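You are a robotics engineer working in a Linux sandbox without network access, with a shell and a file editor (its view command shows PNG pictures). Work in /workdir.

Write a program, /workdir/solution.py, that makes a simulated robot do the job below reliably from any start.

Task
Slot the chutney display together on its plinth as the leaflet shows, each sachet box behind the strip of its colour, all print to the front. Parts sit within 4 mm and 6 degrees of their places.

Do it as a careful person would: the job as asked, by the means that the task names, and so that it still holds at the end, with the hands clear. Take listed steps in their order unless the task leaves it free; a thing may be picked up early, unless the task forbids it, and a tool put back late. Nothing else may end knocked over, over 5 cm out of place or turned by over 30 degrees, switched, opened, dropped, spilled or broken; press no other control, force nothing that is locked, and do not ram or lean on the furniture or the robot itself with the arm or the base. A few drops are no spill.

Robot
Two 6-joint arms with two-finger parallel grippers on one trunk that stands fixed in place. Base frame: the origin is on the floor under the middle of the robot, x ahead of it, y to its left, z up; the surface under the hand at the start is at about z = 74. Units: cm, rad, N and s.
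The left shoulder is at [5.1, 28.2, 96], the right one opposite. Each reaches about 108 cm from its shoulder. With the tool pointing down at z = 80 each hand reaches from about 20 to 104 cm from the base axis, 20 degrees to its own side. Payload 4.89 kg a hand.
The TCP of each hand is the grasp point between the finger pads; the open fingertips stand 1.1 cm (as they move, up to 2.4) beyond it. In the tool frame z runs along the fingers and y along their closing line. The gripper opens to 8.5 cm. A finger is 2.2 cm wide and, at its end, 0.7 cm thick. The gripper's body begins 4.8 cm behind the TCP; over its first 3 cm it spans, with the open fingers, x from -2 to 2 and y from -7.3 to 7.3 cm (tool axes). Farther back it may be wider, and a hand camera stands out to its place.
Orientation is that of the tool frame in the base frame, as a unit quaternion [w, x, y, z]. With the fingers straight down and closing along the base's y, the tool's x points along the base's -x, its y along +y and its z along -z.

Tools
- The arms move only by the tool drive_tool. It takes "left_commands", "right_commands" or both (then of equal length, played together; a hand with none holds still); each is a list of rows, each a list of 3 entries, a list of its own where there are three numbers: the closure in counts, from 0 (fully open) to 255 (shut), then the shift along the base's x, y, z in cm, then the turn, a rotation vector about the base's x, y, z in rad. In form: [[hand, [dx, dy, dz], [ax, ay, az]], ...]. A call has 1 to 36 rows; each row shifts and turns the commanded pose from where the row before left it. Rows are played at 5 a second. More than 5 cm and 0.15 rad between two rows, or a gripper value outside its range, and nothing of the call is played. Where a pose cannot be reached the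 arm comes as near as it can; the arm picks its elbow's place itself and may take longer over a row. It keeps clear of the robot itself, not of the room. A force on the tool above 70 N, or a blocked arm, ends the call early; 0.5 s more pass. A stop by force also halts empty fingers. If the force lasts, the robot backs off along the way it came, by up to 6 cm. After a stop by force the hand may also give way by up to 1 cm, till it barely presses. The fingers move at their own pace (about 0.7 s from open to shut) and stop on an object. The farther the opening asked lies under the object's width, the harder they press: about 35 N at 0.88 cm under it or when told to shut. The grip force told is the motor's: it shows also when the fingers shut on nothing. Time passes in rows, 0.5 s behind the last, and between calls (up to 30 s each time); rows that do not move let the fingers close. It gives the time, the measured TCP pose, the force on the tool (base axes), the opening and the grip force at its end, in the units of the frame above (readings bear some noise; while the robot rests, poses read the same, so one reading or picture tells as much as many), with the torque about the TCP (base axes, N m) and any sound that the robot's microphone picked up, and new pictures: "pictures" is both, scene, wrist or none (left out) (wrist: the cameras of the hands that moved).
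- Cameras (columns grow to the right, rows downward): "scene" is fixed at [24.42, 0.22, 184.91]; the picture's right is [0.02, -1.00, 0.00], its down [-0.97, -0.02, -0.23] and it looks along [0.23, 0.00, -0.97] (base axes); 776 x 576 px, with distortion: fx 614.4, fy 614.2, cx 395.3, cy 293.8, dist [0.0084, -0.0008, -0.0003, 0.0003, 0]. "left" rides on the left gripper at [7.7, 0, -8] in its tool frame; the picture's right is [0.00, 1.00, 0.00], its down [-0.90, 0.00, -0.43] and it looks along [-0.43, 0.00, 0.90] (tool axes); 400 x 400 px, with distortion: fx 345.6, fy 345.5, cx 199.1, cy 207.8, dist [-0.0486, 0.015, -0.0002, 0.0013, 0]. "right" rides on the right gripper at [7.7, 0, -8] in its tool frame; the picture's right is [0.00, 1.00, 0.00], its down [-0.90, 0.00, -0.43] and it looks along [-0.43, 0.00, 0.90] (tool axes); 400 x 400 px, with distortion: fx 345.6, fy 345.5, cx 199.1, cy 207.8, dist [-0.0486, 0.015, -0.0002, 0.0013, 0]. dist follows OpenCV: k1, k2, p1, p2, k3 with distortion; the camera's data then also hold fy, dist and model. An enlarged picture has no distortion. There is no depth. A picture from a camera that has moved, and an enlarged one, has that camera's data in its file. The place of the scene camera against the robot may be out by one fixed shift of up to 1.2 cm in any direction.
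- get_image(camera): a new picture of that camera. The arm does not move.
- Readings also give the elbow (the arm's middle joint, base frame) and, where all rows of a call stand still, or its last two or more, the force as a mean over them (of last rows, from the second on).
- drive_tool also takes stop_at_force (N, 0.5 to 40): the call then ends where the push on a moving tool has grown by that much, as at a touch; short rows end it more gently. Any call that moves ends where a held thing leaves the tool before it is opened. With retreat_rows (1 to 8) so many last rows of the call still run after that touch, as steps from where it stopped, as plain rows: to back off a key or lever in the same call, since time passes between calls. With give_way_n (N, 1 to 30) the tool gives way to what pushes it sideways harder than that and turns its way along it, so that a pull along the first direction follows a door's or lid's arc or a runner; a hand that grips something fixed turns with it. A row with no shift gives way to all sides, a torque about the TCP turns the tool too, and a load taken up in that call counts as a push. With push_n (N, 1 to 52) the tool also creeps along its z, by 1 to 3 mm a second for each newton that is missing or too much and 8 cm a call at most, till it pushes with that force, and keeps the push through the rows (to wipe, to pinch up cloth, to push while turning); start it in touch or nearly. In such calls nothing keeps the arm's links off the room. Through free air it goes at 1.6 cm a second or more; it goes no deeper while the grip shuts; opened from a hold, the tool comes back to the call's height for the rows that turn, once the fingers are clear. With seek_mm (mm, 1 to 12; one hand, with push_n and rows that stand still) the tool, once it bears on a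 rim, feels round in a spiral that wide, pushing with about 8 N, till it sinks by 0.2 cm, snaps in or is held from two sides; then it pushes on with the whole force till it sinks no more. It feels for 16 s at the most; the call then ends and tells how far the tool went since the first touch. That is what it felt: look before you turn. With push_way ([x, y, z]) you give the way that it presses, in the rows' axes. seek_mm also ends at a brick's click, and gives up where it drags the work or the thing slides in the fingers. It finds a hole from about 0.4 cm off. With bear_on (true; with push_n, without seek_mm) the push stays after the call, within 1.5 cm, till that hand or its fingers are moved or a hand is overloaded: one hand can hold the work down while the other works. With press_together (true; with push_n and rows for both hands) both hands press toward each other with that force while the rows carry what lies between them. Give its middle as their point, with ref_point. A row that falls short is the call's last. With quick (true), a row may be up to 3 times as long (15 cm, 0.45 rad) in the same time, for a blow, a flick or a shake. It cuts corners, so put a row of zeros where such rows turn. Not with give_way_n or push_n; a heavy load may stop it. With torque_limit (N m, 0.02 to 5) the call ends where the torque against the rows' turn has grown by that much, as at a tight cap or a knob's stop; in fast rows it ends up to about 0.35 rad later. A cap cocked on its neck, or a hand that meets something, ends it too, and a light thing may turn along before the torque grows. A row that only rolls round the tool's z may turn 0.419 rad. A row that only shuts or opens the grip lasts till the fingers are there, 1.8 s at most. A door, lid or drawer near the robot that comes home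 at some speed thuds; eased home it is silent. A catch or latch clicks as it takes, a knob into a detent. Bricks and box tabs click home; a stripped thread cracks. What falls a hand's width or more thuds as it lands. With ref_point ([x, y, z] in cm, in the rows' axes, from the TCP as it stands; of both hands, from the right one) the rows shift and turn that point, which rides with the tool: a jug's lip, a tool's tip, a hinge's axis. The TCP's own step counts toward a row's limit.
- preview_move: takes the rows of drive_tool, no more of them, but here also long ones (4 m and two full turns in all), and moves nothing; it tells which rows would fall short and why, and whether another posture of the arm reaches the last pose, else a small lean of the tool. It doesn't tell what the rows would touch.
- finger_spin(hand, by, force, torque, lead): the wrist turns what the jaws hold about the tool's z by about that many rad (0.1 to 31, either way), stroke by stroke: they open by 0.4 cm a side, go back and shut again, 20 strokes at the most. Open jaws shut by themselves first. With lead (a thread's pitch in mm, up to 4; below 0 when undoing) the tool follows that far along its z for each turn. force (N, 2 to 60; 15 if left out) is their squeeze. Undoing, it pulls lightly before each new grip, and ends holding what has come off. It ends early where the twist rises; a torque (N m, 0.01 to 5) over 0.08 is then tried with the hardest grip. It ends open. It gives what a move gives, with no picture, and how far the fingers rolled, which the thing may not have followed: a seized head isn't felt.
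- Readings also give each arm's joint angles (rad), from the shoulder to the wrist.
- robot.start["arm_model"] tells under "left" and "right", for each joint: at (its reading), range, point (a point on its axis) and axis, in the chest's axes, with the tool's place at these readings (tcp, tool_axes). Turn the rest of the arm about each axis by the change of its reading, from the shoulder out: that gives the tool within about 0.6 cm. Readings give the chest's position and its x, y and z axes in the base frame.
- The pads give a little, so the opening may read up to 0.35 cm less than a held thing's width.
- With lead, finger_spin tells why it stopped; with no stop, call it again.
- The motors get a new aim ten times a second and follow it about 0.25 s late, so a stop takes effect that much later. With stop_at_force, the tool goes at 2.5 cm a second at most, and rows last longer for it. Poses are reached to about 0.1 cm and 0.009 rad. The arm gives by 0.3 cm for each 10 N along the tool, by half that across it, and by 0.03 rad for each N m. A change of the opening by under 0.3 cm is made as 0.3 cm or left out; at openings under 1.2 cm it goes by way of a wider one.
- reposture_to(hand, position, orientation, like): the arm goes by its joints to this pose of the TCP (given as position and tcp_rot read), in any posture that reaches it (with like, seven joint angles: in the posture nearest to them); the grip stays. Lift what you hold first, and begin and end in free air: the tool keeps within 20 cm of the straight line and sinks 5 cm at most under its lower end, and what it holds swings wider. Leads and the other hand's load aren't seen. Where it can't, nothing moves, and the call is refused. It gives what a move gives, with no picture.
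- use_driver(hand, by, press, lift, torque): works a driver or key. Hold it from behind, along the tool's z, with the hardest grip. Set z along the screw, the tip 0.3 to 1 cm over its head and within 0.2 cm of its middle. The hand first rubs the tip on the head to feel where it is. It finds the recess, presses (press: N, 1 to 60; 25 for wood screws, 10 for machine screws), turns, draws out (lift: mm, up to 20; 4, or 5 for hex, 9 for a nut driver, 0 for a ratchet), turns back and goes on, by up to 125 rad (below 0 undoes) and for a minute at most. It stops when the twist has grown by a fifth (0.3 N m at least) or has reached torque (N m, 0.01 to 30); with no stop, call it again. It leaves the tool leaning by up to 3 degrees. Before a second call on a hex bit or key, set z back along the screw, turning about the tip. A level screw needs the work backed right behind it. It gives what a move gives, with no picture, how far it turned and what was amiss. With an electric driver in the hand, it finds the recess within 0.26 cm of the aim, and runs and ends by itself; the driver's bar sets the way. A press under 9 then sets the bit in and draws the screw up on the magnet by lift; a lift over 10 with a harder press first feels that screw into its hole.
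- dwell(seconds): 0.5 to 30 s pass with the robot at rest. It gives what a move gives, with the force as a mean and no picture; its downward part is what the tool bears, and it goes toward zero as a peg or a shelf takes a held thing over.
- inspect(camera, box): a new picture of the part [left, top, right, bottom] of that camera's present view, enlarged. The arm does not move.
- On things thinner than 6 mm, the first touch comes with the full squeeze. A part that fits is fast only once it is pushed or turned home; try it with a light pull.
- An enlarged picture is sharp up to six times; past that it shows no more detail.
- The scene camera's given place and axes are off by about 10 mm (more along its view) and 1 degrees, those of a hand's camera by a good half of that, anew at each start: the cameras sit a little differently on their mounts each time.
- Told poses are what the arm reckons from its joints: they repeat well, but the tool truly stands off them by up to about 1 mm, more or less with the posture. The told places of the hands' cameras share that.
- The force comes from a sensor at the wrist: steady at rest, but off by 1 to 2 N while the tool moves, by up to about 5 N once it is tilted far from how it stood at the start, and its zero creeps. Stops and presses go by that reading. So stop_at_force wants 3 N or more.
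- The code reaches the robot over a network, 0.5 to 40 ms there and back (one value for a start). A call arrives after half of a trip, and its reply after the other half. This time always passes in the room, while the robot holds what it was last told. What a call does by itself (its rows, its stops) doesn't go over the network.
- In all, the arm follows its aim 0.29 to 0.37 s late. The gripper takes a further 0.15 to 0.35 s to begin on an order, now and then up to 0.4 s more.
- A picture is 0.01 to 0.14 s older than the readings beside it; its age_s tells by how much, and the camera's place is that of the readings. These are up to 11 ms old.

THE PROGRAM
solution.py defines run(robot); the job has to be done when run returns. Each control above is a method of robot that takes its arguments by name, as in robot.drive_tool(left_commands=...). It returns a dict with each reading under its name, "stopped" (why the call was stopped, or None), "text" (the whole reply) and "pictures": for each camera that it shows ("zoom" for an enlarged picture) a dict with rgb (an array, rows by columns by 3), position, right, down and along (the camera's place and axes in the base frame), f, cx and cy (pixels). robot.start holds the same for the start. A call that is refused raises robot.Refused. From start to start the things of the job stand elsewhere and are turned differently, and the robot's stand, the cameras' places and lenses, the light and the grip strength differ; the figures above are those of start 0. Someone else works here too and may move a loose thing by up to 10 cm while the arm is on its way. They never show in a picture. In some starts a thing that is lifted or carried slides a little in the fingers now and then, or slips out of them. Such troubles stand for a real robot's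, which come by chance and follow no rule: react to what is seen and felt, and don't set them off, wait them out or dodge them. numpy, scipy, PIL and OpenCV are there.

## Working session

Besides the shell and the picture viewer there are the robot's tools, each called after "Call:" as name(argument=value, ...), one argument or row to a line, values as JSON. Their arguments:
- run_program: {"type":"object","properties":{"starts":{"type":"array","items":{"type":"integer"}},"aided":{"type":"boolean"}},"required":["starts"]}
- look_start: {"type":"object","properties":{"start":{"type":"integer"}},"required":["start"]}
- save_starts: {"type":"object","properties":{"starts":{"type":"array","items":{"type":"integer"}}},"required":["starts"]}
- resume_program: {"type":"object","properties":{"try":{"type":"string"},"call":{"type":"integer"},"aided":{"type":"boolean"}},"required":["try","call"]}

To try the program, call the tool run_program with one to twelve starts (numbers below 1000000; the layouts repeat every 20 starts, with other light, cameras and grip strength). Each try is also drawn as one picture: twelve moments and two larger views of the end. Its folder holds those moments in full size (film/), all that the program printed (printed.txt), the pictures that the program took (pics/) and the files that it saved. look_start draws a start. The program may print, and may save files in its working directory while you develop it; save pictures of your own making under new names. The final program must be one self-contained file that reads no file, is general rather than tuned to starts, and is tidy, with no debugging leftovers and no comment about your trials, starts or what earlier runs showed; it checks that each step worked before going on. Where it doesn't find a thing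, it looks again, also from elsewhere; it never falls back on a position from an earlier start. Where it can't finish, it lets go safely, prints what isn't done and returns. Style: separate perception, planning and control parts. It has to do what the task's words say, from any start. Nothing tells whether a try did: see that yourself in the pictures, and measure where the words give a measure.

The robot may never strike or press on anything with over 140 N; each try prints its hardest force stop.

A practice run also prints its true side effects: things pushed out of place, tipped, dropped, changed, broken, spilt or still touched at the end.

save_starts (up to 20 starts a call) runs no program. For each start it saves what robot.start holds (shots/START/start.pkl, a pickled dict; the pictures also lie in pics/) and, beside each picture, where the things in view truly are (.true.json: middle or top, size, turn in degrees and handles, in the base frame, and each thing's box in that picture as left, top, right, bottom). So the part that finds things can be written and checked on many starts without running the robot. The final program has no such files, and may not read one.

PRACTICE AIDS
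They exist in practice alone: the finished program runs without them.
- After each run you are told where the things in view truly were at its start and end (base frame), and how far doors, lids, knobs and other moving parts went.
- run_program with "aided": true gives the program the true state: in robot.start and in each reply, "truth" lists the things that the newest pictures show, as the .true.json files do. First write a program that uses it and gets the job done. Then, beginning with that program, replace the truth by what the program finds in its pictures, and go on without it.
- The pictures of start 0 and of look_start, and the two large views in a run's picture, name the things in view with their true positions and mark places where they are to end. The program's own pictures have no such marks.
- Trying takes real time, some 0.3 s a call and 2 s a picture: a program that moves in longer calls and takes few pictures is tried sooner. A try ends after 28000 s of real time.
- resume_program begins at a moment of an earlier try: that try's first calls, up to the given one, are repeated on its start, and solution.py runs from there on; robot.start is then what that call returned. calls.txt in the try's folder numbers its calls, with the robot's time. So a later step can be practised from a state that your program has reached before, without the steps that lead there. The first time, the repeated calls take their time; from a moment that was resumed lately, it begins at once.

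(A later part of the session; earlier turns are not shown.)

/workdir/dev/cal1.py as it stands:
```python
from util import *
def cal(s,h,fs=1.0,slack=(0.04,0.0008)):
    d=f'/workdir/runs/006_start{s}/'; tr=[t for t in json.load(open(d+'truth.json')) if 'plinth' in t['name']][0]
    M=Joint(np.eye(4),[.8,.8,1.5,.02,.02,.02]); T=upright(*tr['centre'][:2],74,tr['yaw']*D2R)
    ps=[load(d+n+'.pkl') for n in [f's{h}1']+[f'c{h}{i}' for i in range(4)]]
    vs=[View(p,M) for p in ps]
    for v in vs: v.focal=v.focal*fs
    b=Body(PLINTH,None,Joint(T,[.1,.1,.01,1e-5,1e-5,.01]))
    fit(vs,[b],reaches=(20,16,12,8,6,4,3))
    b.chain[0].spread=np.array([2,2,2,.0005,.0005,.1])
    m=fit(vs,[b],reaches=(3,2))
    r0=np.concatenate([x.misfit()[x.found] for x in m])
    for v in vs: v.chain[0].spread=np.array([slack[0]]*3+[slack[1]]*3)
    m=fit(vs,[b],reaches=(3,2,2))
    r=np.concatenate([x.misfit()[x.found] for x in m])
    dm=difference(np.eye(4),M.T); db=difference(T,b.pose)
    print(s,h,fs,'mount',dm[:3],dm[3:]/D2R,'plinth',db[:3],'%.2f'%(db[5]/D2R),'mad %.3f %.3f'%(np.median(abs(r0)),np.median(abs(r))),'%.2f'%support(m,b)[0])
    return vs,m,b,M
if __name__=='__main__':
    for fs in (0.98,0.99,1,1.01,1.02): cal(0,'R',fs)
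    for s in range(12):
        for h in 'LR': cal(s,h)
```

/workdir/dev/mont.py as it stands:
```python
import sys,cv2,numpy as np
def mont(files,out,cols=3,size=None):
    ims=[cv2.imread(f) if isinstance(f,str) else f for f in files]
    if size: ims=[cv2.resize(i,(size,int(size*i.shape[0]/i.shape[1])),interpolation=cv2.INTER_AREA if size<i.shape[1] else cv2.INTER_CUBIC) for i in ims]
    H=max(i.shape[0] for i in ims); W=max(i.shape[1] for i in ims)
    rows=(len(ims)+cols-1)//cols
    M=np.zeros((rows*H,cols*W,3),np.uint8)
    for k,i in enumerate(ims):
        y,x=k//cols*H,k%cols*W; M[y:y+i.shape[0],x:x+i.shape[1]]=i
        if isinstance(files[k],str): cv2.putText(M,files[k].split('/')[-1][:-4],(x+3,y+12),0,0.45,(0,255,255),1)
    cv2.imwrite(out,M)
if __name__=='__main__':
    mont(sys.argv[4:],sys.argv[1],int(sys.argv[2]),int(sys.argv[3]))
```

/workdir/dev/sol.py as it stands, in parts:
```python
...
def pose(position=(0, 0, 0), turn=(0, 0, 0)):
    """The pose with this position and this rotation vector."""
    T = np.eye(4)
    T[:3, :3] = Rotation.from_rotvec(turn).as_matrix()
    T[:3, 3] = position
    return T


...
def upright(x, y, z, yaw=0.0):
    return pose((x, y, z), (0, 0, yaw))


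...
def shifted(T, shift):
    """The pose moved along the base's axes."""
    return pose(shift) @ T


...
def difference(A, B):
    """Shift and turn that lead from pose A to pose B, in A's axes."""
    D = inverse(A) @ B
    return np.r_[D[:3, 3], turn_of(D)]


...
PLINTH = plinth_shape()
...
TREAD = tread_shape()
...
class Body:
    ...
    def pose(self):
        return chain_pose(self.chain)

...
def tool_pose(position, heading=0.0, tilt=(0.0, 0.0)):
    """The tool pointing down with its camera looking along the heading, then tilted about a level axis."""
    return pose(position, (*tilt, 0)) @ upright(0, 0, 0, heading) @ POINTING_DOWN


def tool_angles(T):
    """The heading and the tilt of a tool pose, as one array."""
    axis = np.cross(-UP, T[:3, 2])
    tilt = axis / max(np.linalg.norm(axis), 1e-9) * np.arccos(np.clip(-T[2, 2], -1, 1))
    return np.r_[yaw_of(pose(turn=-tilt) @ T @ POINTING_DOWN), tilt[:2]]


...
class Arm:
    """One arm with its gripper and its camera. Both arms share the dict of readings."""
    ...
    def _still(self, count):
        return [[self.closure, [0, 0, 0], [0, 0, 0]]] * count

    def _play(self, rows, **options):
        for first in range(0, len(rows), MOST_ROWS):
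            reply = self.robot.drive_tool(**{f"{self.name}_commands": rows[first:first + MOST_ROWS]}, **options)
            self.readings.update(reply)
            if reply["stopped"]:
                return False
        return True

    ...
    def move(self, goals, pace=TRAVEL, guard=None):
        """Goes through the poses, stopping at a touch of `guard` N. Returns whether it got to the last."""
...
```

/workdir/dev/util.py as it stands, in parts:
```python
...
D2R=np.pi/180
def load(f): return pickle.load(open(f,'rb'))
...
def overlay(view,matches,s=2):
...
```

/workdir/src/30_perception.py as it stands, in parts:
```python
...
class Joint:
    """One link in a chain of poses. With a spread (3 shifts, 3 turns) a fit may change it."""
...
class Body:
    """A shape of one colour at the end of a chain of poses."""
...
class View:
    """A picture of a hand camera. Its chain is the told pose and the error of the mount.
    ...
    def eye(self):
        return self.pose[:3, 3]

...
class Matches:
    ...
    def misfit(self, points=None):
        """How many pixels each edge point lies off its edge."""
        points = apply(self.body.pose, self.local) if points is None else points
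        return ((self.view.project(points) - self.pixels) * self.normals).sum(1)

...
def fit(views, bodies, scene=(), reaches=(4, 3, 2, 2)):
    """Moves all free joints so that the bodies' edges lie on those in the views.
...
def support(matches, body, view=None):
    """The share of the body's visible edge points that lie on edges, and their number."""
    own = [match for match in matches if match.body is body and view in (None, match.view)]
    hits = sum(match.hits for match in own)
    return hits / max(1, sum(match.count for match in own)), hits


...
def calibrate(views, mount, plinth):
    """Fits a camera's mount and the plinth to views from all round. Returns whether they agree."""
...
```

```bash
cd /workdir && grep -n "" runs/011_start0/log.txt | sed -n '13,49p;91,140p' | cut -c1-260
```

```text
13:   88 grasp gold [62.24 39.1  84.02] yaw -79.5 tilt 0.9 opening 2.7 room 0.73 [-79.51  -0.13  -0.85]
14:   88 recentre [-0.12  0.2   0.04]
15:   94 gripped 0.49 32.8 [-0.2, -0.1, 0.3]
16:  106    dump 3 measure
17:  106    support ['0.96/202', '0.84/63', '0.98/261', '0.97/115'] slip [ 0.05 -0.01 -0.02 | -0.01  0.51  0.08] plinth [-0.00 -0.03  0.05 |  0.00 -0.01 -0.02] view [ 0.01 -0.06 -0.02 | -
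18:  106 line up left rib [-0.04 -0.09  0.01 | -0.22  0.30 -0.20] ribs [0. 0.]
19:  110 left stopped: stopped in row 7 (left hand): the force on the tool changed by as much as was asked; the commanded pose now lies on the row's line, as far along as the tool got [57.16, 11.33, 90.2] [-0.1, -0.3, 0.4] 0.49
20:  110 lowered left rib 1.69 [-0.1, -0.3, 0.4] [0.04, 0.0, 0.01]
21:  112    dump 4 measure
22:  112    support ['0.94/198', '0.87/65', '0.97/258', '0.93/108'] slip [ 0.06 -0.00  0.05 | -0.14  0.39  0.12] plinth [-0.01 -0.00 -0.03 |  0.00 -0.00  0.00] view [ 0.02 -0.08 -0.00 | -
23:  112 line up left rib [ 0.03  0.03 -0.02 |  0.39 -0.04 -0.01] ribs [0. 0.]
24:  117 left stopped: stopped in row 6 (left hand): the force on the tool changed by as much as was asked; the commanded pose now lies on the row's line, as far along as the tool got [57.22, 11.22, 90.5] [-1.4, 0.1, 3.4] 0.49
25:  117 lowered left rib 1.96 [-1.4, 0.1, 3.4] [0.06, 0.08, 0.02]
26:  118    dump 5 measure
27:  118    support ['0.94/198', '0.88/66', '0.98/260', '0.83/96'] slip [ 0.05  0.02  0.04 | -0.14  0.48  0.20] plinth [-0.03  0.01  0.02 |  0.00 -0.00 -0.01] view [ 0.01 -0.06  0.00 | -
28:  118 line up left rib [-0.09 -0.02  0.05 |  0.39  0.05 -0.07] ribs [0. 0.]
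29:  123 left stopped: stopped in row 7 (left hand): the force on the tool changed by as much as was asked; the commanded pose now lies on the row's line, as far along as the tool got [57.27, 11.33, 90.25] [-1.1, -0.1, 0.9] 0.49
30:  123 lowered left rib 1.71 [-1.1, -0.1, 0.9] [0.04, 0.02, 0.02]
31:  125    dump 6 measure
32:  125    support ['0.93/197', '0.88/66', '0.97/257', '0.93/106'] slip [ 0.03  0.02 -0.00 | -0.16  0.38  0.11] plinth [ 0.02  0.03  0.01 |  0.00 -0.00 -0.01] view [-0.00 -0.06 -0.01 | -
33:  125 line up left rib [ 0.33  0.01  0.03 |  0.30 -0.16  0.02] ribs [0. 0.]
34:  130 left stopped: stopped in row 8 (left hand): the force on the tool changed by as much as was asked; the commanded pose now lies on the row's line, as far along as the tool got [57.29, 11.32, 90.05] [2.6, -0.4, 0.8] 0.49
35:  130 lowered left rib 1.52 [2.6, -0.4, 0.8] [0.13, -0.21, -0.02]
36:  132    dump 7 measure
37:  132    support ['0.95/202', '0.88/66', '0.95/254', '0.86/102'] slip [-0.00  0.01  0.02 | -0.24  1.91  0.23] plinth [ 0.00 -0.04 -0.01 |  0.00 -0.01 -0.00] view [ 0.02 -0.05 -0.01 | -
38:  132 line up left rib [-0.43  0.09  0.02 |  0.26  1.61  0.02] ribs [0. 0.]
39:  132 recentre [-0.2  -0.03 -0.08]
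40:  133    dump 8 measure
41:  133    support ['0.96/208', '0.84/63', '0.97/257', '0.85/104'] slip [-0.01 -0.01  0.01 | -0.26  1.88  0.24] plinth [ 0.00  0.02 -0.00 |  0.00 -0.00  0.02] view [-0.00 -0.06 -0.02 | -
42:  133 line up left rib [ 0.04 -0.10  0.00 | -0.16 -0.03 -0.01] ribs [0. 0.]
43:  138 left stopped: stopped in row 6 (left hand): the force on the tool changed by as much as was asked; the commanded pose now lies on the row's line, as far along as the tool got [57.17, 11.3, 90.48] [-5.5, 1.0, 11.8] 0.49
44:  138 lowered left rib 1.96 [-5.5, 1.0, 11.8] [0.06, -0.19, -0.01]
45:  140    dump 9 measure
46:  140    support ['0.94/203', '0.88/64', '0.98/259', '0.97/113'] slip [-0.01 -0.02 -0.03 | -0.29  2.02  0.24] plinth [ 0.01 -0.00  0.02 |  0.00 -0.00  0.01] view [-0.00 -0.05 -0.03 | -
47:  140 line up left rib [-0.02 -0.24  0.01 | -0.12  0.11 -0.02] ribs [0. 0.]
48:  146 lowered left rib -0.00 [-0.4, -0.1, 2.7] [0.02, 0.04, 0.0]
49:  146    dump 10 measure
91:  242 left stopped: stopped in row 9 (left hand): the force on the tool changed by as much as was asked; the commanded pose now lies on the row's line, as far along as the tool got [57.26, -3.51, 89.84] [1.1, -0.5, -0.2] 0.49
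92:  242 lowered right rib 1.29 [1.1, -0.5, -0.2] [0.0, -0.04, 0.04]
93:  244    dump 22 measure
94:  244    support ['0.94/218', '0.89/65', '0.88/175', '0.83/68'] slip [-0.14 -0.01  0.09 | -0.16  5.34  0.09] plinth [ 0.03  0.03 -0.00 | -0.00 -0.00 -0.00] view [ 0.02 -0.06  0.01 |  
95:  244 line up right rib [-0.35  0.06  0.18 | -0.13  2.62 -0.25] ribs [0. 0.]
96:  246    dump 23 measure
97:  246    support ['0.93/219', '0.84/61', '0.90/177', '0.90/74'] slip [-0.12 -0.01  0.08 | -0.14  5.53  0.18] plinth [-0.01 -0.02  0.01 | -0.00  0.00 -0.02] view [ 0.04 -0.04  0.02 |  
98:  246 line up right rib [-0.15 -0.11  0.10 | -0.59  0.39 -0.23] ribs [0. 0.]
99:  251 left stopped: stopped in row 8 (left hand): the force on the tool changed by as much as was asked; the commanded pose now lies on the row's line, as far along as the tool got [56.8, -3.5, 90.29] [0.3, 0.1, 1.1] 0.49
100:  251 lowered right rib 1.74 [0.3, 0.1, 1.1] [0.02, 0.12, 0.02]
101:  252    dump 24 measure
102:  252    support ['0.95/223', '0.90/66', '0.89/176', '0.70/57'] slip [-0.15 -0.03  0.10 | -0.17  5.36  0.11] plinth [ 0.01  0.02 -0.01 | -0.00 -0.00 -0.02] view [ 0.03 -0.05  0.01 |  
103:  252 line up right rib [ 0.18  0.00 -0.04 | -0.34 -0.01 -0.01] ribs [0. 0.]
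104:  259 lowered right rib 0.00 [0.0, 0.0, 3.6] [0.01, 0.17, 0.03]
105:  259    dump 25 measure
106:  259    support ['0.90/168', '0.87/156'] slip [-0.19  0.00  0.06 | -0.08  5.58 -0.05] plinth [ 0.00  0.03  0.05 | -0.00  0.00 -0.07] view [ 0.01 -0.04  0.00 |  
107:  259 seated? [-0.04  0.01  0.00 | -0.55  0.11  0.21]
108:  266    dump 26 measure
109:  266    support ['0.92/216', '0.97/112', '0.88/159', '0.69/73'] slip [-0.04 -0.02  0.02 | -0.14 -0.01  0.01] plinth [-0.05  0.01  0.02 | -0.00  0.00 -0.00] view [ 0.05 -0.03  0.02 |  
110:  266 PLACED right rib [-0.04 -0.02  0.02 | -0.14 -0.01  0.01]
111:  274    dump 27 refit
112:  274    support ['0.94/167/1.00', '0.76/140/1.00']
113:  274 inspect cream [ 36.84 -25.48  75.65] yaw -92.8 tilt 0.1 True 2 2
114:  281    dump 28 refit
115:  281    support ['0.94/167/1.00', '0.07/2/1.00', '0.77/142/1.00', '0.56/54/1.00']
116:  281 SETBACK lowest tread it was no longer where it had been seen
117:  288    dump 29 refit
118:  288    support ['0.97/171/1.00', '0.79/147/1.00']
119:  288 inspect cream [ 36.86 -25.48  75.66] yaw -92.8 tilt 0.2 True 2 2
120:  294    dump 30 refit
121:  294    support ['0.98/173/1.00', '0.03/1/1.00', '0.74/137/1.00', '0.56/54/1.00']
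122:  294 SETBACK lowest tread it was no longer where it had been seen
123:  301    dump 31 refit
124:  301    support ['0.97/171/1.00', '0.75/139/1.00']
125:  301 inspect cream [ 36.85 -25.48  75.67] yaw -92.8 tilt 0.2 True 2 2
126:  307    dump 32 refit
127:  307    support ['0.96/170/1.00', '0.03/1/1.00', '0.74/136/1.00', '0.56/54/1.00']
128:  307 SETBACK lowest tread it was no longer where it had been seen
129:  314    dump 33 refit
130:  314    support ['0.95/167/1.00', '0.79/146/1.00']
131:  314 inspect cream [ 36.84 -25.48  75.67] yaw -92.8 tilt 0.3 True 2 2
132:  321    dump 34 refit
133:  321    support ['0.94/166/1.00', '0.00/0/1.00', '0.77/143/1.00', '0.59/57/1.00']
134:  321 SETBACK lowest tread it was no longer where it had been seen
```

```bash
cd /workdir && cat dev/sol.py > solution.py && cat >> solution.py <<'EOF'

np.set_printoptions(precision=3, suppress=True, linewidth=200)
def run(robot):
    rd = dict(robot.start); arm = Arm(robot, rd, "left")
    f = open('log.txt', 'w')
    def rep(tag):
        print('%-10s %5.1f' % (tag, rd['time']), 'aim', arm.aim[:3, 3], 'read', arm.pose[:3, 3], 'ang aim', np.degrees(tool_angles(arm.aim)), 'read', np.degrees(tool_angles(arm.pose)), file=f, flush=True)
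    rep('start')
    for goal, pace in ((tool_pose((62.53, 36.12, 112.04), -1.387, (0.002, -0.015)), 4.5), (tool_pose((62.53, 36.12, 101.04), -1.387, (0.002, -0.015)), 4.5), (tool_pose((57.22, 11.37, 101.04), -0.017, (0.002, 0.005)), 3),
                       (tool_pose((57.22, 11.37, 92.04), -0.017, (0.002, 0.005)), 3), (tool_pose((57.22, 11.37, 90.04), -0.017, (0.002, 0.005)), .5)):
        arm.move([goal], pace); rep('moved')
        for k in range(3):
            arm._play(arm._still(1)); rep('  still')
    for k in range(10):
        arm.move([shifted(arm.aim, (0.03, 0.03, 0))], .5); rep('xy+.03')
    for k in range(6):
        arm.move([shifted(arm.aim, (-0.1, -0.1, 0))], .5); rep('xy-.1')
    for k in range(8):
        a = tool_angles(arm.aim) + np.radians(0.15)
        arm.move([tool_pose(arm.aim[:3, 3], a[0], a[1:])], .5); rep('ang+.15')
EOF
```

```text
(no output)
```

Call:
run_program(
  starts=[0],
  aided=true,
)

```text
start 0: the program ran to its end; ended at 52 s after 44 calls; force stops 0; side effects: none; picture: runs/012_start0/film.png
truly, at the start (base frame, cm): display plinth middle [53.8, 4.0, 75.2], turned -91.0 degrees; stepped rib middle [62.3, 39.2, 84.0], turned -80.0 degrees; stepped rib middle [67.2, 40.1, 84.0], turned -80.0 degrees; stepped rib middle [72.1, 40.9, 84.0], turned -80.0 degrees; display tread middle [36.8, -25.5, 75.6], turned -93.0 degrees; orange front strip middle [47.5, 36.5, 77.6], turned -80.0 degrees; mango sachet box middle [63.1, -20.5, 76.8], turned -91.0 degrees; display tread middle [45.1, -25.8, 75.6], turned -93.0 degrees; green front strip middle [52.4, 37.4, 77.6], turned -80.0 degrees; mint sachet box middle [38.5, 1.6, 76.8], turned -94.0 degrees; display tread middle [53.3, -26.2,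 75.6], turned -93.0 degrees; purple front strip middle [42.6, 35.6, 77.6], turned -80.0 degrees; date sachet box middle [67.5, -22.0, 76.8], turned -90.0 degrees; red header board middle [57.3, 38.3, 81.1], turned -80.0 degrees; star flag middle [60.8, -35.6, 85.2], turned -88.0 degrees; leaflet middle [79.4, -18.0, 87.3], turned -90.0 degrees
truly, at the end (base frame, cm): display plinth middle [53.8, 4.0, 75.2], turned -91.0 degrees; stepped rib middle [62.3, 39.2, 84.0], turned -80.0 degrees; stepped rib middle [67.2, 40.1, 84.0], turned -80.0 degrees; stepped rib middle [72.1, 40.9, 84.0], turned -80.0 degrees; display tread middle [36.8, -25.5, 75.6], turned -93.0 degrees; orange front strip middle [47.5, 36.5, 77.6], turned -80.0 degrees; mango sachet box middle [63.1, -20.5, 76.8], turned -91.0 degrees; display tread middle [45.1, -25.8, 75.6], turned -93.0 degrees; green front strip middle [52.4, 37.4, 77.6], turned -80.0 degrees; mint sachet box middle [38.5, 1.6, 76.8], turned -94.0 degrees; display tread middle [53.3, -26.2, 75.6], turned -93.0 degrees; purple front strip middle [42.6, 35.6, 77.6], turned -80.0 degrees; date sachet box middle [67.5, -22.0, 76.8], turned -90.0 degrees; red header board middle [57.3, 38.3, 81.1], turned -80.0 degrees; star flag middle [60.8, -35.6, 85.2], turned -88.0 degrees; leaflet middle [79.4, -18.0, 87.3], turned -90.0 degrees
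```

```bash
cd /workdir && cat runs/012*/log.txt
```

```text
start        0.0 aim [ 49.7   25.82 108.58] read [ 49.7   25.82 108.58] ang aim [ 0.115 -0.115 -0.   ] read [ 0.115 -0.115 -0.   ]
moved        3.4 aim [ 62.53  36.12 112.04] read [ 62.52  36.18 112.08] ang aim [-79.469   0.115  -0.859] read [-79.45   -0.057  -1.145]
  still      4.2 aim [ 62.53  36.12 112.04] read [ 62.51  36.17 112.09] ang aim [-79.469   0.115  -0.859] read [-79.45   -0.057  -1.145]
  still      5.0 aim [ 62.53  36.12 112.04] read [ 62.51  36.18 112.08] ang aim [-79.469   0.115  -0.859] read [-79.45   -0.057  -1.145]
  still      5.8 aim [ 62.53  36.12 112.04] read [ 62.52  36.18 112.08] ang aim [-79.469   0.115  -0.859] read [-79.45   -0.057  -1.145]
moved        7.4 aim [ 62.53  36.12 101.04] read [ 62.56  36.19 101.06] ang aim [-79.469   0.115  -0.859] read [-79.45   -0.057  -1.145]
  still      8.2 aim [ 62.53  36.12 101.04] read [ 62.56  36.19 101.08] ang aim [-79.469   0.115  -0.859] read [-79.45   -0.057  -1.145]
  still      9.0 aim [ 62.53  36.12 101.04] read [ 62.56  36.19 101.07] ang aim [-79.469   0.115  -0.859] read [-79.45   -0.057  -1.145]
  still      9.8 aim [ 62.53  36.12 101.04] read [ 62.56  36.19 101.07] ang aim [-79.469   0.115  -0.859] read [-79.45   -0.057  -1.145]
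moved       13.2 aim [ 57.22  11.37 101.04] read [ 57.27  11.39 101.07] ang aim [-0.974  0.115  0.286] read [-1.26   0.116  0.113]
  still     14.0 aim [ 57.22  11.37 101.04] read [ 57.27  11.41 101.07] ang aim [-0.974  0.115  0.286] read [-1.26   0.116  0.113]
  still     14.8 aim [ 57.22  11.37 101.04] read [ 57.27  11.41 101.07] ang aim [-0.974  0.115  0.286] read [-1.26   0.116  0.113]
  still     15.6 aim [ 57.22  11.37 101.04] read [ 57.27  11.41 101.07] ang aim [-0.974  0.115  0.286] read [-1.26   0.116  0.113]
moved       17.2 aim [57.22 11.37 92.04] read [57.28 11.39 92.03] ang aim [-0.974  0.115  0.286] read [-1.26   0.116  0.113]
  still     17.9 aim [57.22 11.37 92.04] read [57.28 11.39 92.05] ang aim [-0.974  0.115  0.286] read [-1.26   0.116  0.113]
  still     18.7 aim [57.22 11.37 92.04] read [57.28 11.39 92.05] ang aim [-0.974  0.115  0.286] read [-1.26   0.116  0.113]
  still     19.5 aim [57.22 11.37 92.04] read [57.28 11.39 92.04] ang aim [-0.974  0.115  0.286] read [-1.26   0.116  0.113]
moved       21.3 aim [57.22 11.37 90.04] read [57.31 11.39 90.04] ang aim [-0.974  0.115  0.286] read [-1.26   0.116  0.113]
  still     22.1 aim [57.22 11.37 90.04] read [57.31 11.39 90.05] ang aim [-0.974  0.115  0.286] read [-1.26   0.116  0.113]
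  still     22.9 aim [57.22 11.37 90.04] read [57.31 11.39 90.04] ang aim [-0.974  0.115  0.286] read [-1.26   0.116  0.113]
  still     23.7 aim [57.22 11.37 90.04] read [57.31 11.39 90.04] ang aim [-0.974  0.115  0.286] read [-1.26   0.116  0.113]
xy+.03      24.9 aim [57.25 11.4  90.04] read [57.28 11.5  90.05] ang aim [-0.974  0.115  0.286] read [-1.26   0.116  0.113]
xy+.03      26.1 aim [57.28 11.43 90.04] read [57.28 11.5  90.04] ang aim [-0.974  0.115  0.286] read [-1.26   0.116  0.113]
xy+.03      27.3 aim [57.31 11.46 90.04] read [57.28 11.5  90.04] ang aim [-0.974  0.115  0.286] read [-1.26   0.116  0.113]
xy+.03      28.5 aim [57.34 11.49 90.04] read [57.4  11.5  90.05] ang aim [-0.974  0.115  0.286] read [-1.26   0.116  0.113]
xy+.03      29.7 aim [57.37 11.52 90.04] read [57.41 11.6  90.04] ang aim [-0.974  0.115  0.286] read [-1.26   0.116  0.113]
xy+.03      30.9 aim [57.4  11.55 90.04] read [57.41 11.6  90.03] ang aim [-0.974  0.115  0.286] read [-1.26   0.116  0.113]
xy+.03      32.1 aim [57.43 11.58 90.04] read [57.5  11.59 90.05] ang aim [-0.974  0.115  0.286] read [-1.26   0.116  0.113]
xy+.03      33.3 aim [57.46 11.61 90.04] read [57.51 11.69 90.05] ang aim [-0.974  0.115  0.286] read [-1.26   0.116  0.113]
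xy+.03      34.5 aim [57.49 11.64 90.04] read [57.51 11.69 90.04] ang aim [-0.974  0.115  0.286] read [-1.26   0.116  0.113]
xy+.03      35.6 aim [57.52 11.67 90.04] read [57.6  11.71 90.05] ang aim [-0.974  0.115  0.286] read [-1.26   0.116  0.113]
xy-.1       36.8 aim [57.42 11.57 90.04] read [57.52 11.59 90.05] ang aim [-0.974  0.115  0.286] read [-1.26   0.116  0.113]
xy-.1       38.0 aim [57.32 11.47 90.04] read [57.41 11.51 90.06] ang aim [-0.974  0.115  0.286] read [-1.26   0.116  0.113]
xy-.1       39.2 aim [57.22 11.37 90.04] read [57.3  11.4  90.05] ang aim [-0.974  0.115  0.286] read [-1.26   0.116  0.113]
xy-.1       40.4 aim [57.12 11.27 90.04] read [57.19 11.3  90.05] ang aim [-0.974  0.115  0.286] read [-1.26   0.116  0.113]
xy-.1       41.6 aim [57.02 11.17 90.04] read [57.08 11.2  90.03] ang aim [-0.974  0.115  0.286] read [-1.26   0.116  0.113]
xy-.1       42.8 aim [56.92 11.07 90.04] read [56.98 11.08 90.03] ang aim [-0.974  0.115  0.286] read [-1.26   0.116  0.113]
ang+.15     44.0 aim [56.92 11.07 90.04] read [56.98 11.09 90.03] ang aim [-0.824  0.265  0.436] read [-0.802  0.115  0.114]
ang+.15     45.2 aim [56.92 11.07 90.04] read [56.99 11.07 90.03] ang aim [-0.674  0.415  0.586] read [-0.802  0.577  0.569]
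ang+.15     46.4 aim [56.92 11.07 90.04] read [56.99 11.08 90.03] ang aim [-0.524  0.565  0.736] read [-0.802  0.577  0.569]
ang+.15     47.6 aim [56.92 11.07 90.04] read [56.99 11.08 90.03] ang aim [-0.374  0.715  0.886] read [-0.344  0.575  0.571]
ang+.15     48.8 aim [56.92 11.07 90.04] read [56.96 11.08 90.01] ang aim [-0.224  0.865  1.036] read [-0.344  1.15   1.257]
ang+.15     50.0 aim [56.92 11.07 90.04] read [56.97 11.08 90.02] ang aim [-0.074  1.015  1.186] read [-0.344  1.149  1.142]
ang+.15     51.2 aim [56.92 11.07 90.04] read [56.97 11.08 90.01] ang aim [0.076 1.165 1.336] read [-0.344  1.149  1.142]
ang+.15     52.4 aim [56.92 11.07 90.04] read [56.96 11.08 90.01] ang aim [0.226 1.315 1.486] read [0.229 1.144 1.148]
```

View /workdir/runs/011_start0/d028.jpg

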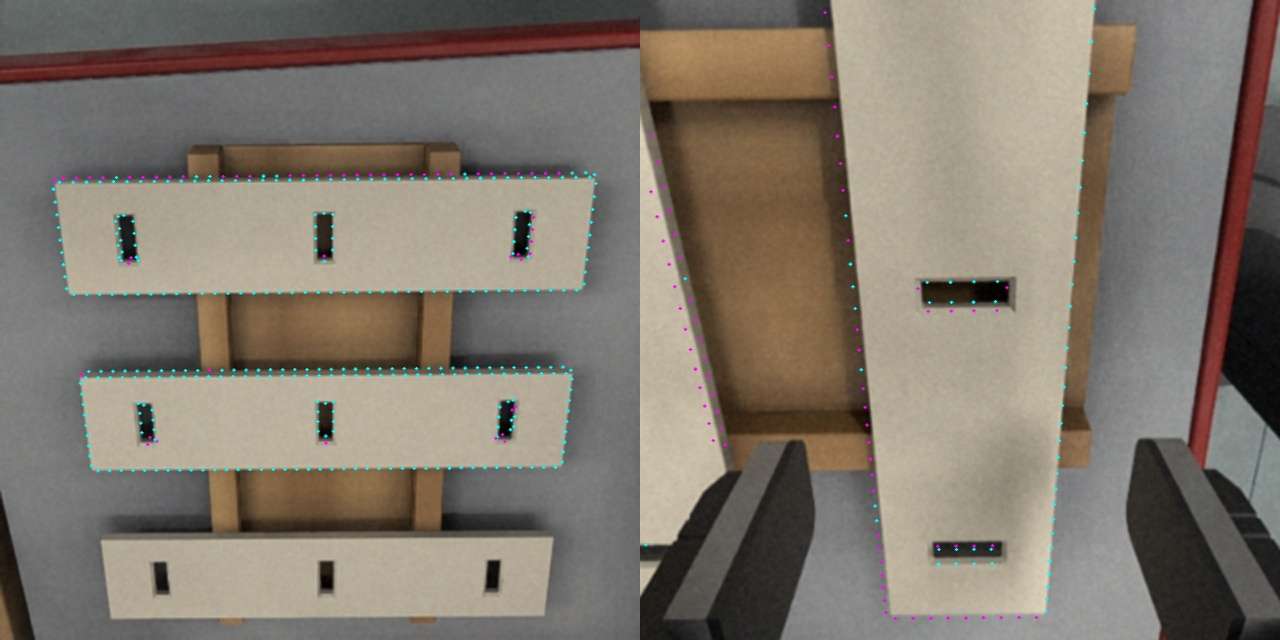

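```bash
cd /workdir && ls runs/011_start0/pics | tr '\n' ' ' | cut -c1-1500; echo; cat dev/util.py dev/data.py | head -80; f=$(ls runs/011_start0/pics/*right*.json | head -1); cat $f
```

```text
000_left.json 000_left.png 000_right.json 000_right.png 000_scene.json 000_scene.png 010_right.json 010_right.png 013_right.json 013_right.png 017_right.json 017_right.png 020_right.json 020_right.png 024_right.json 024_right.png 027_right.json 027_right.png 032_left.json 032_left.png 036_left.json 036_left.png 039_left.json 039_left.png 043_left.json 043_left.png 046_left.json 046_left.png 052_right.json 052_right.png 057_right.json 057_right.png 062_left.json 062_left.png 067_right.json 067_right.png 071_left.json 071_left.png 078_zoom.json 078_zoom.png 084_left.json 084_left.png 095_right.json 095_right.png 096_left.json 096_left.png 102_right.json 102_right.png 103_left.json 103_left.png 109_right.json 109_right.png 110_left.json 110_left.png 116_right.json 116_right.png 117_left.json 117_left.png 123_right.json 123_right.png 124_left.json 124_left.png 126_right.json 126_right.png 127_left.json 127_left.png 133_right.json 133_right.png 134_left.json 134_left.png 139_right.json 139_right.png 142_right.json 142_right.png 143_left.json 143_left.png 150_zoom.json 150_zoom.png 156_left.json 156_left.png 166_right.json 166_right.png 167_left.json 167_left.png 172_zoom.json 172_zoom.png 175_zoom.json 175_zoom.png 176_left.json 176_left.png 183_zoom.json 183_zoom.png 188_left.json 188_left.png 199_zoom.json 199_zoom.png 200_left.json 200_left.png 205_zoom.json 205_zoom.png 206_left.json 206_left.png 209_zoom.json 209_zoom.png 210_left.json 210_left.png 215_zoom.json 215_zoom.png 

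import sys,pickle,json,glob,time; sys.path.insert(0,'/workdir/dev')
import numpy as np, cv2
np.set_printoptions(precision=2,suppress=True,linewidth=170)
import sol
from sol import *
from mont import mont
D2R=np.pi/180
def load(f): return pickle.load(open(f,'rb'))
def toolpose(p,h):
    pos,q,_=p[h+'_pose']; return pose(pos,Rotation.from_quat([q[1],q[2],q[3],q[0]]).as_rotvec())
def overlay(view,matches,s=2):
    im=np.clip(view.image*min(2.0,120/view.image.mean()),0,255).astype(np.uint8)[:,:,::-1]
    im=cv2.resize(im,None,fx=s,fy=s,interpolation=cv2.INTER_CUBIC)
    for m in matches:
        if m.view is not view or not m.count: continue
        px=view.project(apply(m.body.pose,m.local)); ok=m.found&(abs(m.misfit())<1)
        for p,o in zip(px,ok):
            c=tuple(np.round(((p+0.5)*s-0.5)*4).astype(int)); cv2.circle(im,c,4 if s>1 else 2,(0,255,0) if o else (0,0,255),-1,cv2.LINE_AA,2)
    return im
def rectify(view,T,axes,ur,vr,level,s=100,lines=None):
    u=np.arange(ur[0],ur[1],1/s); v=np.arange(vr[1],vr[0],-1/s)
    P=np.zeros((len(v),len(u),3)); P[...,axes[0]]=u[None]; P[...,axes[1]]=v[:,None]; P[...,3-sum(axes)]=level
    im=sample(view.image,view.project(apply(T,P))); im=np.clip(im*min(2.5,130/im.mean()),0,255).astype(np.uint8)[:,:,::-1].copy()
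    for a in np.arange(np.ceil(ur[0]*2)/2,ur[1],0.5):
        for b in np.arange(np.ceil(vr[0]*2)/2,vr[1],0.5): cv2.circle(im,(int(round((a-ur[0])*s)),int(round((vr[1]-b)*s))),1,(255,255,0),-1)
        if a%1==0: cv2.putText(im,'%d'%a,(int((a-ur[0])*s)-5,24),0,0.4,(255,255,0))
    for b in np.arange(np.ceil(vr[0]),vr[1]): cv2.putText(im,'%d'%b,(2,int((vr[1]-b)*s)+4),0,0.4,(255,255,0))
    for ring in lines or []:
        q=np.c_[(ring[:,0]-ur[0])*s,(vr[1]-ring[:,1])*s]; cv2.polylines(im,[np.round(q*4).astype(np.int32)],True,(0,0,255),1,cv2.LINE_AA,2)
    return im
from util import *
from cal1 import cal
import os,io,contextlib
def mounts():
    f='/workdir/dev/mounts.pkl'
    if not os.path.exists(f):
        with contextlib.redirect_stdout(io.StringIO()):
            pickle.dump({(s,h):cal(s,h)[3].T for s in range(12) for h in 'LR'},open(f,'wb'))
    return load(f)
KIND={'display plinth':('PLINTH','maroon'),'stepped rib':('RIB','gold'),'display tread':('TREAD','cream'),'orange front strip':('STRIP','orange'),'green front strip':('STRIP','green'),'purple front strip':('STRIP','purple'),
 'mango sachet box':('BOX','orange'),'mint sachet box':('BOX','green'),'date sachet box':('BOX','purple'),'red header board':('HEADER','red'),'star flag':('FLAG','yellow')}
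def tpose(t):
    T=upright(*t['centre'][:2],t['foot_top_z'][0],t['yaw']*D2R)
    if 'flag' in t['name']: T=upright(*t['centre'][:2],74.55,t['yaw']*D2R)@pose((0,0.7,0),(t['tilt']*D2R,0,0))
    return T
def truth(s):
    return [(t['name'],getattr(sol,KIND[t['name']][0]),KIND[t['name']][1],tpose(t)) for t in json.load(open(f'/workdir/runs/006_start{s}/truth.json')) if t['name'] in KIND]
{"position": [56.88, -21.06, 108.4], "right": [0.0004, 1.0, -0.0009], "down": [0.9025, 0.0, 0.4308], "along": [0.4308, -0.001, -0.9025], "f": 345.6, "cx": 199.1, "cy": 207.8, "fy": 345.5, "dist": [-0.0486, 0.015, -0.0002, 0.0013, 0], "model": "radial", "age_s": 0.017}
```

```bash
cd /workdir && cat dev/cal1.py; cat dev/ts2.py | head -50; ls runs/006_start0; ls runs/011_start0/pics | tail -30 | tr '\n' ' '
```

```text
from util import *
def cal(s,h,fs=1.0,slack=(0.04,0.0008)):
    d=f'/workdir/runs/006_start{s}/'; tr=[t for t in json.load(open(d+'truth.json')) if 'plinth' in t['name']][0]
    M=Joint(np.eye(4),[.8,.8,1.5,.02,.02,.02]); T=upright(*tr['centre'][:2],74,tr['yaw']*D2R)
    ps=[load(d+n+'.pkl') for n in [f's{h}1']+[f'c{h}{i}' for i in range(4)]]
    vs=[View(p,M) for p in ps]
    for v in vs: v.focal=v.focal*fs
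    b=Body(PLINTH,None,Joint(T,[.1,.1,.01,1e-5,1e-5,.01]))
    fit(vs,[b],reaches=(20,16,12,8,6,4,3))
    b.chain[0].spread=np.array([2,2,2,.0005,.0005,.1])
    m=fit(vs,[b],reaches=(3,2))
    r0=np.concatenate([x.misfit()[x.found] for x in m])
    for v in vs: v.chain[0].spread=np.array([slack[0]]*3+[slack[1]]*3)
    m=fit(vs,[b],reaches=(3,2,2))
    r=np.concatenate([x.misfit()[x.found] for x in m])
    dm=difference(np.eye(4),M.T); db=difference(T,b.pose)
    print(s,h,fs,'mount',dm[:3],dm[3:]/D2R,'plinth',db[:3],'%.2f'%(db[5]/D2R),'mad %.3f %.3f'%(np.median(abs(r0)),np.median(abs(r))),'%.2f'%support(m,b)[0])
    return vs,m,b,M
if __name__=='__main__':
    for fs in (0.98,0.99,1,1.01,1.02): cal(0,'R',fs)
    for s in range(12):
        for h in 'LR': cal(s,h)
from data import *
import sys
Ms=mounts()
for s in map(int,sys.argv[1:]):
  tr=truth(s); L=lambda n:load(f'runs/006_start{s}/{n}.pkl'); t=time.time()
  tint={h:table_tint(L(f's{h}1')['rgb']) for h in 'LR'}; M={h:Joint(np.eye(4)) for h in 'LR'}
  v=View(L('sR1'),M['R'],tint=tint['R'])
  best=None
  for T in candidates(v,PLINTH,'maroon',upright(0,0,74),slack=9,count=4):
      b=Body(PLINTH,'maroon',Joint(T,[2,2,2,.02,.02,.1])); m=fit([v],[b],reaches=(16,12,8,5,3,2)); sp,h=support(m,b)
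      if best is None or sp*h>best[0]: best=(sp*h,sp,b)
  b=best[2]; face_plinth_forward(v,b); pl=Body(PLINTH,'maroon',Joint(upright(*b.pose[:2,3],74,yaw_of(b.pose))))
  Tt=[x[3] for x in tr if x[1] is PLINTH][0]; o=['%d pl %.2f %s'%(s,best[1],difference(Tt,pl.pose)[[0,1,5]])]
  for h in 'RL':
      vs=[View(L(n),M[h],tint=tint[h]) for n in [f's{h}1']+[f'c{h}{i}' for i in range(4)]]
      ok=calibrate(vs,M[h],pl); o.append('%s %.2f'%(ok,np.abs(difference(Ms[s,h],M[h].T)).max()))
  scene=[pl]; need={}
  for p in PARTS: need[p.kind,p.colour]=need.get((p.kind,p.colour),0)+1
  for n in ['sR0','sR2','sR1','sL0','sL2','sL1']:
      pp=L(n); v=View(pp,M[n[1]],[Body(gripper_shape(8.5),None,Joint(toolpose(pp,pp['cam'])))],tint=tint[n[1]])
      for b in find(v,[(k.shape,c,upright(0,0,74+k.rest),w) for (k,c),w in need.items() if w],scene):
                  c=b.colour; sh=b.shape; k=[k for k,_ in need if k.shape is sh][0]
                  need[k,c]-=1; scene.append(b)
                  e=min([np.linalg.norm(apply(Tt,sh.centre)-b.centre)+ (5*(abs(wrap(yaw_of(Tt)-yaw_of(b.pose)))>.1 and sh is RIB)) for nm,s2,c2,Tt in tr if s2 is sh and c2==c]+[99])
                  pr=print_share(v,b,scene) if sh.print_area else 0
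                  o.append('%s%s%s'%(c[:2],'(%.1f %s)'%(e,n) if e>.5 else '',':%.2f'%pr[0] if pr else ''))
  print(*o,'MISSING',[c for (k,c),w in need.items() if w],'%.0fs'%(time.time()-t),flush=True)
cL0.pkl
cL0.png
cL1.pkl
cL1.png
cL2.pkl
cL2.png
cL3.pkl
cL3.png
cR0.pkl
cR0.png
cR1.pkl
cR1.png
cR2.pkl
cR2.png
cR3.pkl
cR3.png
calls.txt
film
film.png
pics
printed.txt
sL0.pkl
sL0.png
sL1.pkl
sL1.png
sL2.pkl
sL2.png
sR0.pkl
sR0.png
sR1.pkl
sR1.png
sR2.pkl
sR2.png
solution.py
truth.json
218_zoom.json 218_zoom.png 219_left.json 219_left.png 225_zoom.json 225_zoom.png 226_left.json 226_left.png 230_zoom.json 230_zoom.png 234_zoom.json 234_zoom.png 235_left.json 235_left.png 241_zoom.json 241_zoom.png 247_right.json 247_right.png 251_zoom.json 251_zoom.png 256_right.json 256_right.png 261_zoom.json 261_zoom.png 266_right.json 266_right.png 271_zoom.json 271_zoom.png 276_right.json 276_right.png 
```

```bash
cd /workdir && cat > dev/cal2.py <<'EOF'
from util import *
def cal(s,h,fs=1.0):
    d=f'/workdir/runs/006_start{s}/'; tr=[t for t in json.load(open(d+'truth.json')) if 'plinth' in t['name']][0]
    M=Joint(np.eye(4),[.8,.8,3,.02,.02,.02]); T=upright(*tr['centre'][:2],74,tr['yaw']*D2R)
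    ps=[load(d+n+'.pkl') for n in [f's{h}1']+[f'c{h}{i}' for i in range(4)]]
    vs=[View(p,M) for p in ps]
    for v in vs: v.focal=v.focal*fs
    b=Body(PLINTH,'maroon',Joint(T,[.1,.1,.01,1e-5,1e-5,.01]))
    fit(vs,[b],reaches=(20,16,12,8,6,4,3))
    b.chain[0].spread=np.array([2,2,2,.0005,.0005,.1])
    m=fit(vs,[b],reaches=(3,2))
    for v in vs: v.chain[0].spread=np.array([.04]*3+[.0008]*3)
    m=fit(vs,[b],reaches=(3,2,2))
    r=np.concatenate([x.misfit()[x.found] for x in m])
    dm=difference(np.eye(4),M.T); db=difference(T,b.pose)
    return np.mean(np.minimum(r**2,.5))**.5, dm[2], db[2]
for s in range(6):
  for h in 'LR':
    print(s,h,'  '.join('%.3f/%5.2f/%5.2f'%cal(s,h,fs) for fs in (0.96,0.98,1,1.02,1.04)),flush=True)
EOF
python3 dev/cal2.py
```

```text
0 L 0.389/ 2.78/-0.15  0.322/ 2.09/-0.15  0.311/ 1.33/-0.10  0.334/ 0.57/-0.06  0.375/-0.20/-0.01
0 R 0.409/ 3.50/-0.09  0.350/ 2.82/-0.07  0.335/ 2.07/-0.01  0.351/ 1.33/ 0.03  0.393/ 0.58/ 0.08
1 L 0.456/ 2.31/-0.17  0.430/ 1.56/-0.13  0.424/ 0.80/-0.09  0.434/ 0.05/-0.06  0.456/-0.71/-0.01
1 R 0.370/ 0.56/-0.08  0.325/-0.26/-0.02  0.305/-1.08/ 0.03  0.323/-1.89/ 0.09  0.369/-2.70/ 0.14
2 L 0.446/ 1.95/-0.16  0.424/ 1.19/-0.13  0.428/ 0.43/-0.09  0.441/-0.33/-0.06  0.460/-1.08/-0.03
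2 R 0.408/ 1.32/-0.08  0.373/ 0.54/-0.04  0.361/-0.26/ 0.01  0.378/-1.07/ 0.06  0.415/-1.86/ 0.11
3 L 0.402/ 1.55/-0.15  0.363/ 0.77/-0.11  0.346/-0.03/-0.05  0.357/-0.84/ 0.01  0.384/-1.64/ 0.08
3 R 0.389/ 4.09/-0.10  0.341/ 3.37/-0.05  0.324/ 2.63/ 0.01  0.340/ 1.90/ 0.05  0.387/ 1.18/ 0.10
4 L 0.374/ 1.97/-0.20  0.332/ 1.19/-0.15  0.315/ 0.42/-0.10  0.333/-0.37/-0.06  0.378/-1.15/-0.00
4 R 0.436/ 2.62/-0.04  0.411/ 1.86/ 0.01  0.402/ 1.11/ 0.05  0.414/ 0.33/ 0.10  0.440/-0.44/ 0.16
5 L 0.375/ 1.81/-0.16  0.337/ 1.06/-0.13  0.309/ 0.30/-0.10  0.323/-0.46/-0.06  0.361/-1.22/-0.02
5 R 0.381/ 0.28/-0.08  0.336/-0.53/-0.04  0.322/-1.33/-0.00  0.342/-2.14/ 0.04  0.385/-2.95/ 0.09
```

```bash
cd /workdir && cat >> dev/util.py <<'EOF'
def pic(run,name):
    f=glob.glob(f'/workdir/runs/{run}/pics/{name}*.json')[0]; p=json.load(open(f)); p['rgb']=cv2.imread(f[:-5]+'.png')[:,:,::-1].copy(); return p
def pose6(T):
    d = difference(np.eye(4), T); return '[%5.2f %5.2f %5.2f | %5.2f %5.2f %5.2f]' % (*d[:3], *np.degrees(d[3:]))
EOF
cat > dev/t1.py <<'EOF'
from util import *
R='011_start0'; M=Joint(np.eye(4)); vs=[View(pic(R,n),M) for n in ('013','017','020','024','027')]
pl=Body(PLINTH,'maroon',Joint(upright(53.8,4,74,-91*D2R))); print(calibrate(vs,M,pl),pose6(M.T),pose6(pl.pose)); tint=vs[0].tint
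ims=[]
for names in (['241'],['247'],['241','247']):
    V=[View(pic(R,n),M,tint=tint) for n in names]
    b=Body(TREAD,'cream',Joint(upright(36.85,-25.48,75.4,-92.8*D2R),[1,1,1,.002,.002,.1]))
    m=fit(V,[b],reaches=(10,8,6,4,3,2,2)); print(names,pose6(b.pose),[support(m,b,v) for v in V], V[-1].eye); ims.append(overlay(V[-1],m,1.6))
cv2.imwrite('/tmp/a.jpg',np.hstack(ims[:2]))
EOF
python3 dev/t1.py; grep -o '"name": "display tread".\{0,400\}' shots/0/pics/*scene*.true.json | head -1
```

```text
True [-0.02  0.01  2.00 | -0.28 -0.54  0.50] [53.87  3.98 74.07 |  0.01 -0.01 -90.97]
['241'] [36.83 -25.48 75.41 | -0.06  0.06 -92.84] [(0.7567567567567568, 140)] [ 24.25 -25.1  106.7 ]
['247'] [36.68 -25.38 75.34 |  0.07  0.06 -92.85] [(0.9175257731958762, 89)] [ 36.55 -29.82  87.01]
['241', '247'] [36.74 -25.49 75.61 | -0.09  0.11 -92.85] [(0.772972972972973, 143), (0.5670103092783505, 55)] [ 36.55 -29.82  87.01]
"name": "display tread", "centre": [36.8, -25.5, 75.6], "size": [20.0, 4.6, 0.5], "yaw": -93.0, "tilt": 0, "foot_top_z": [75.4, 75.9], "box": [490, 359, 604, 393]}, {"name": "orange front strip", "centre": [47.5, 36.5, 77.6], "size": [21.0, 0.5, 6.0], "yaw": -80.0, "tilt": 0, "foot_top_z": [74.6, 80.6], "box": [139, 293, 260, 319]}, {"name": "mango sachet box", "centre": [63.1, -20.5, 76.8], "size": [15.0, 2.8, 5.6], "y
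```

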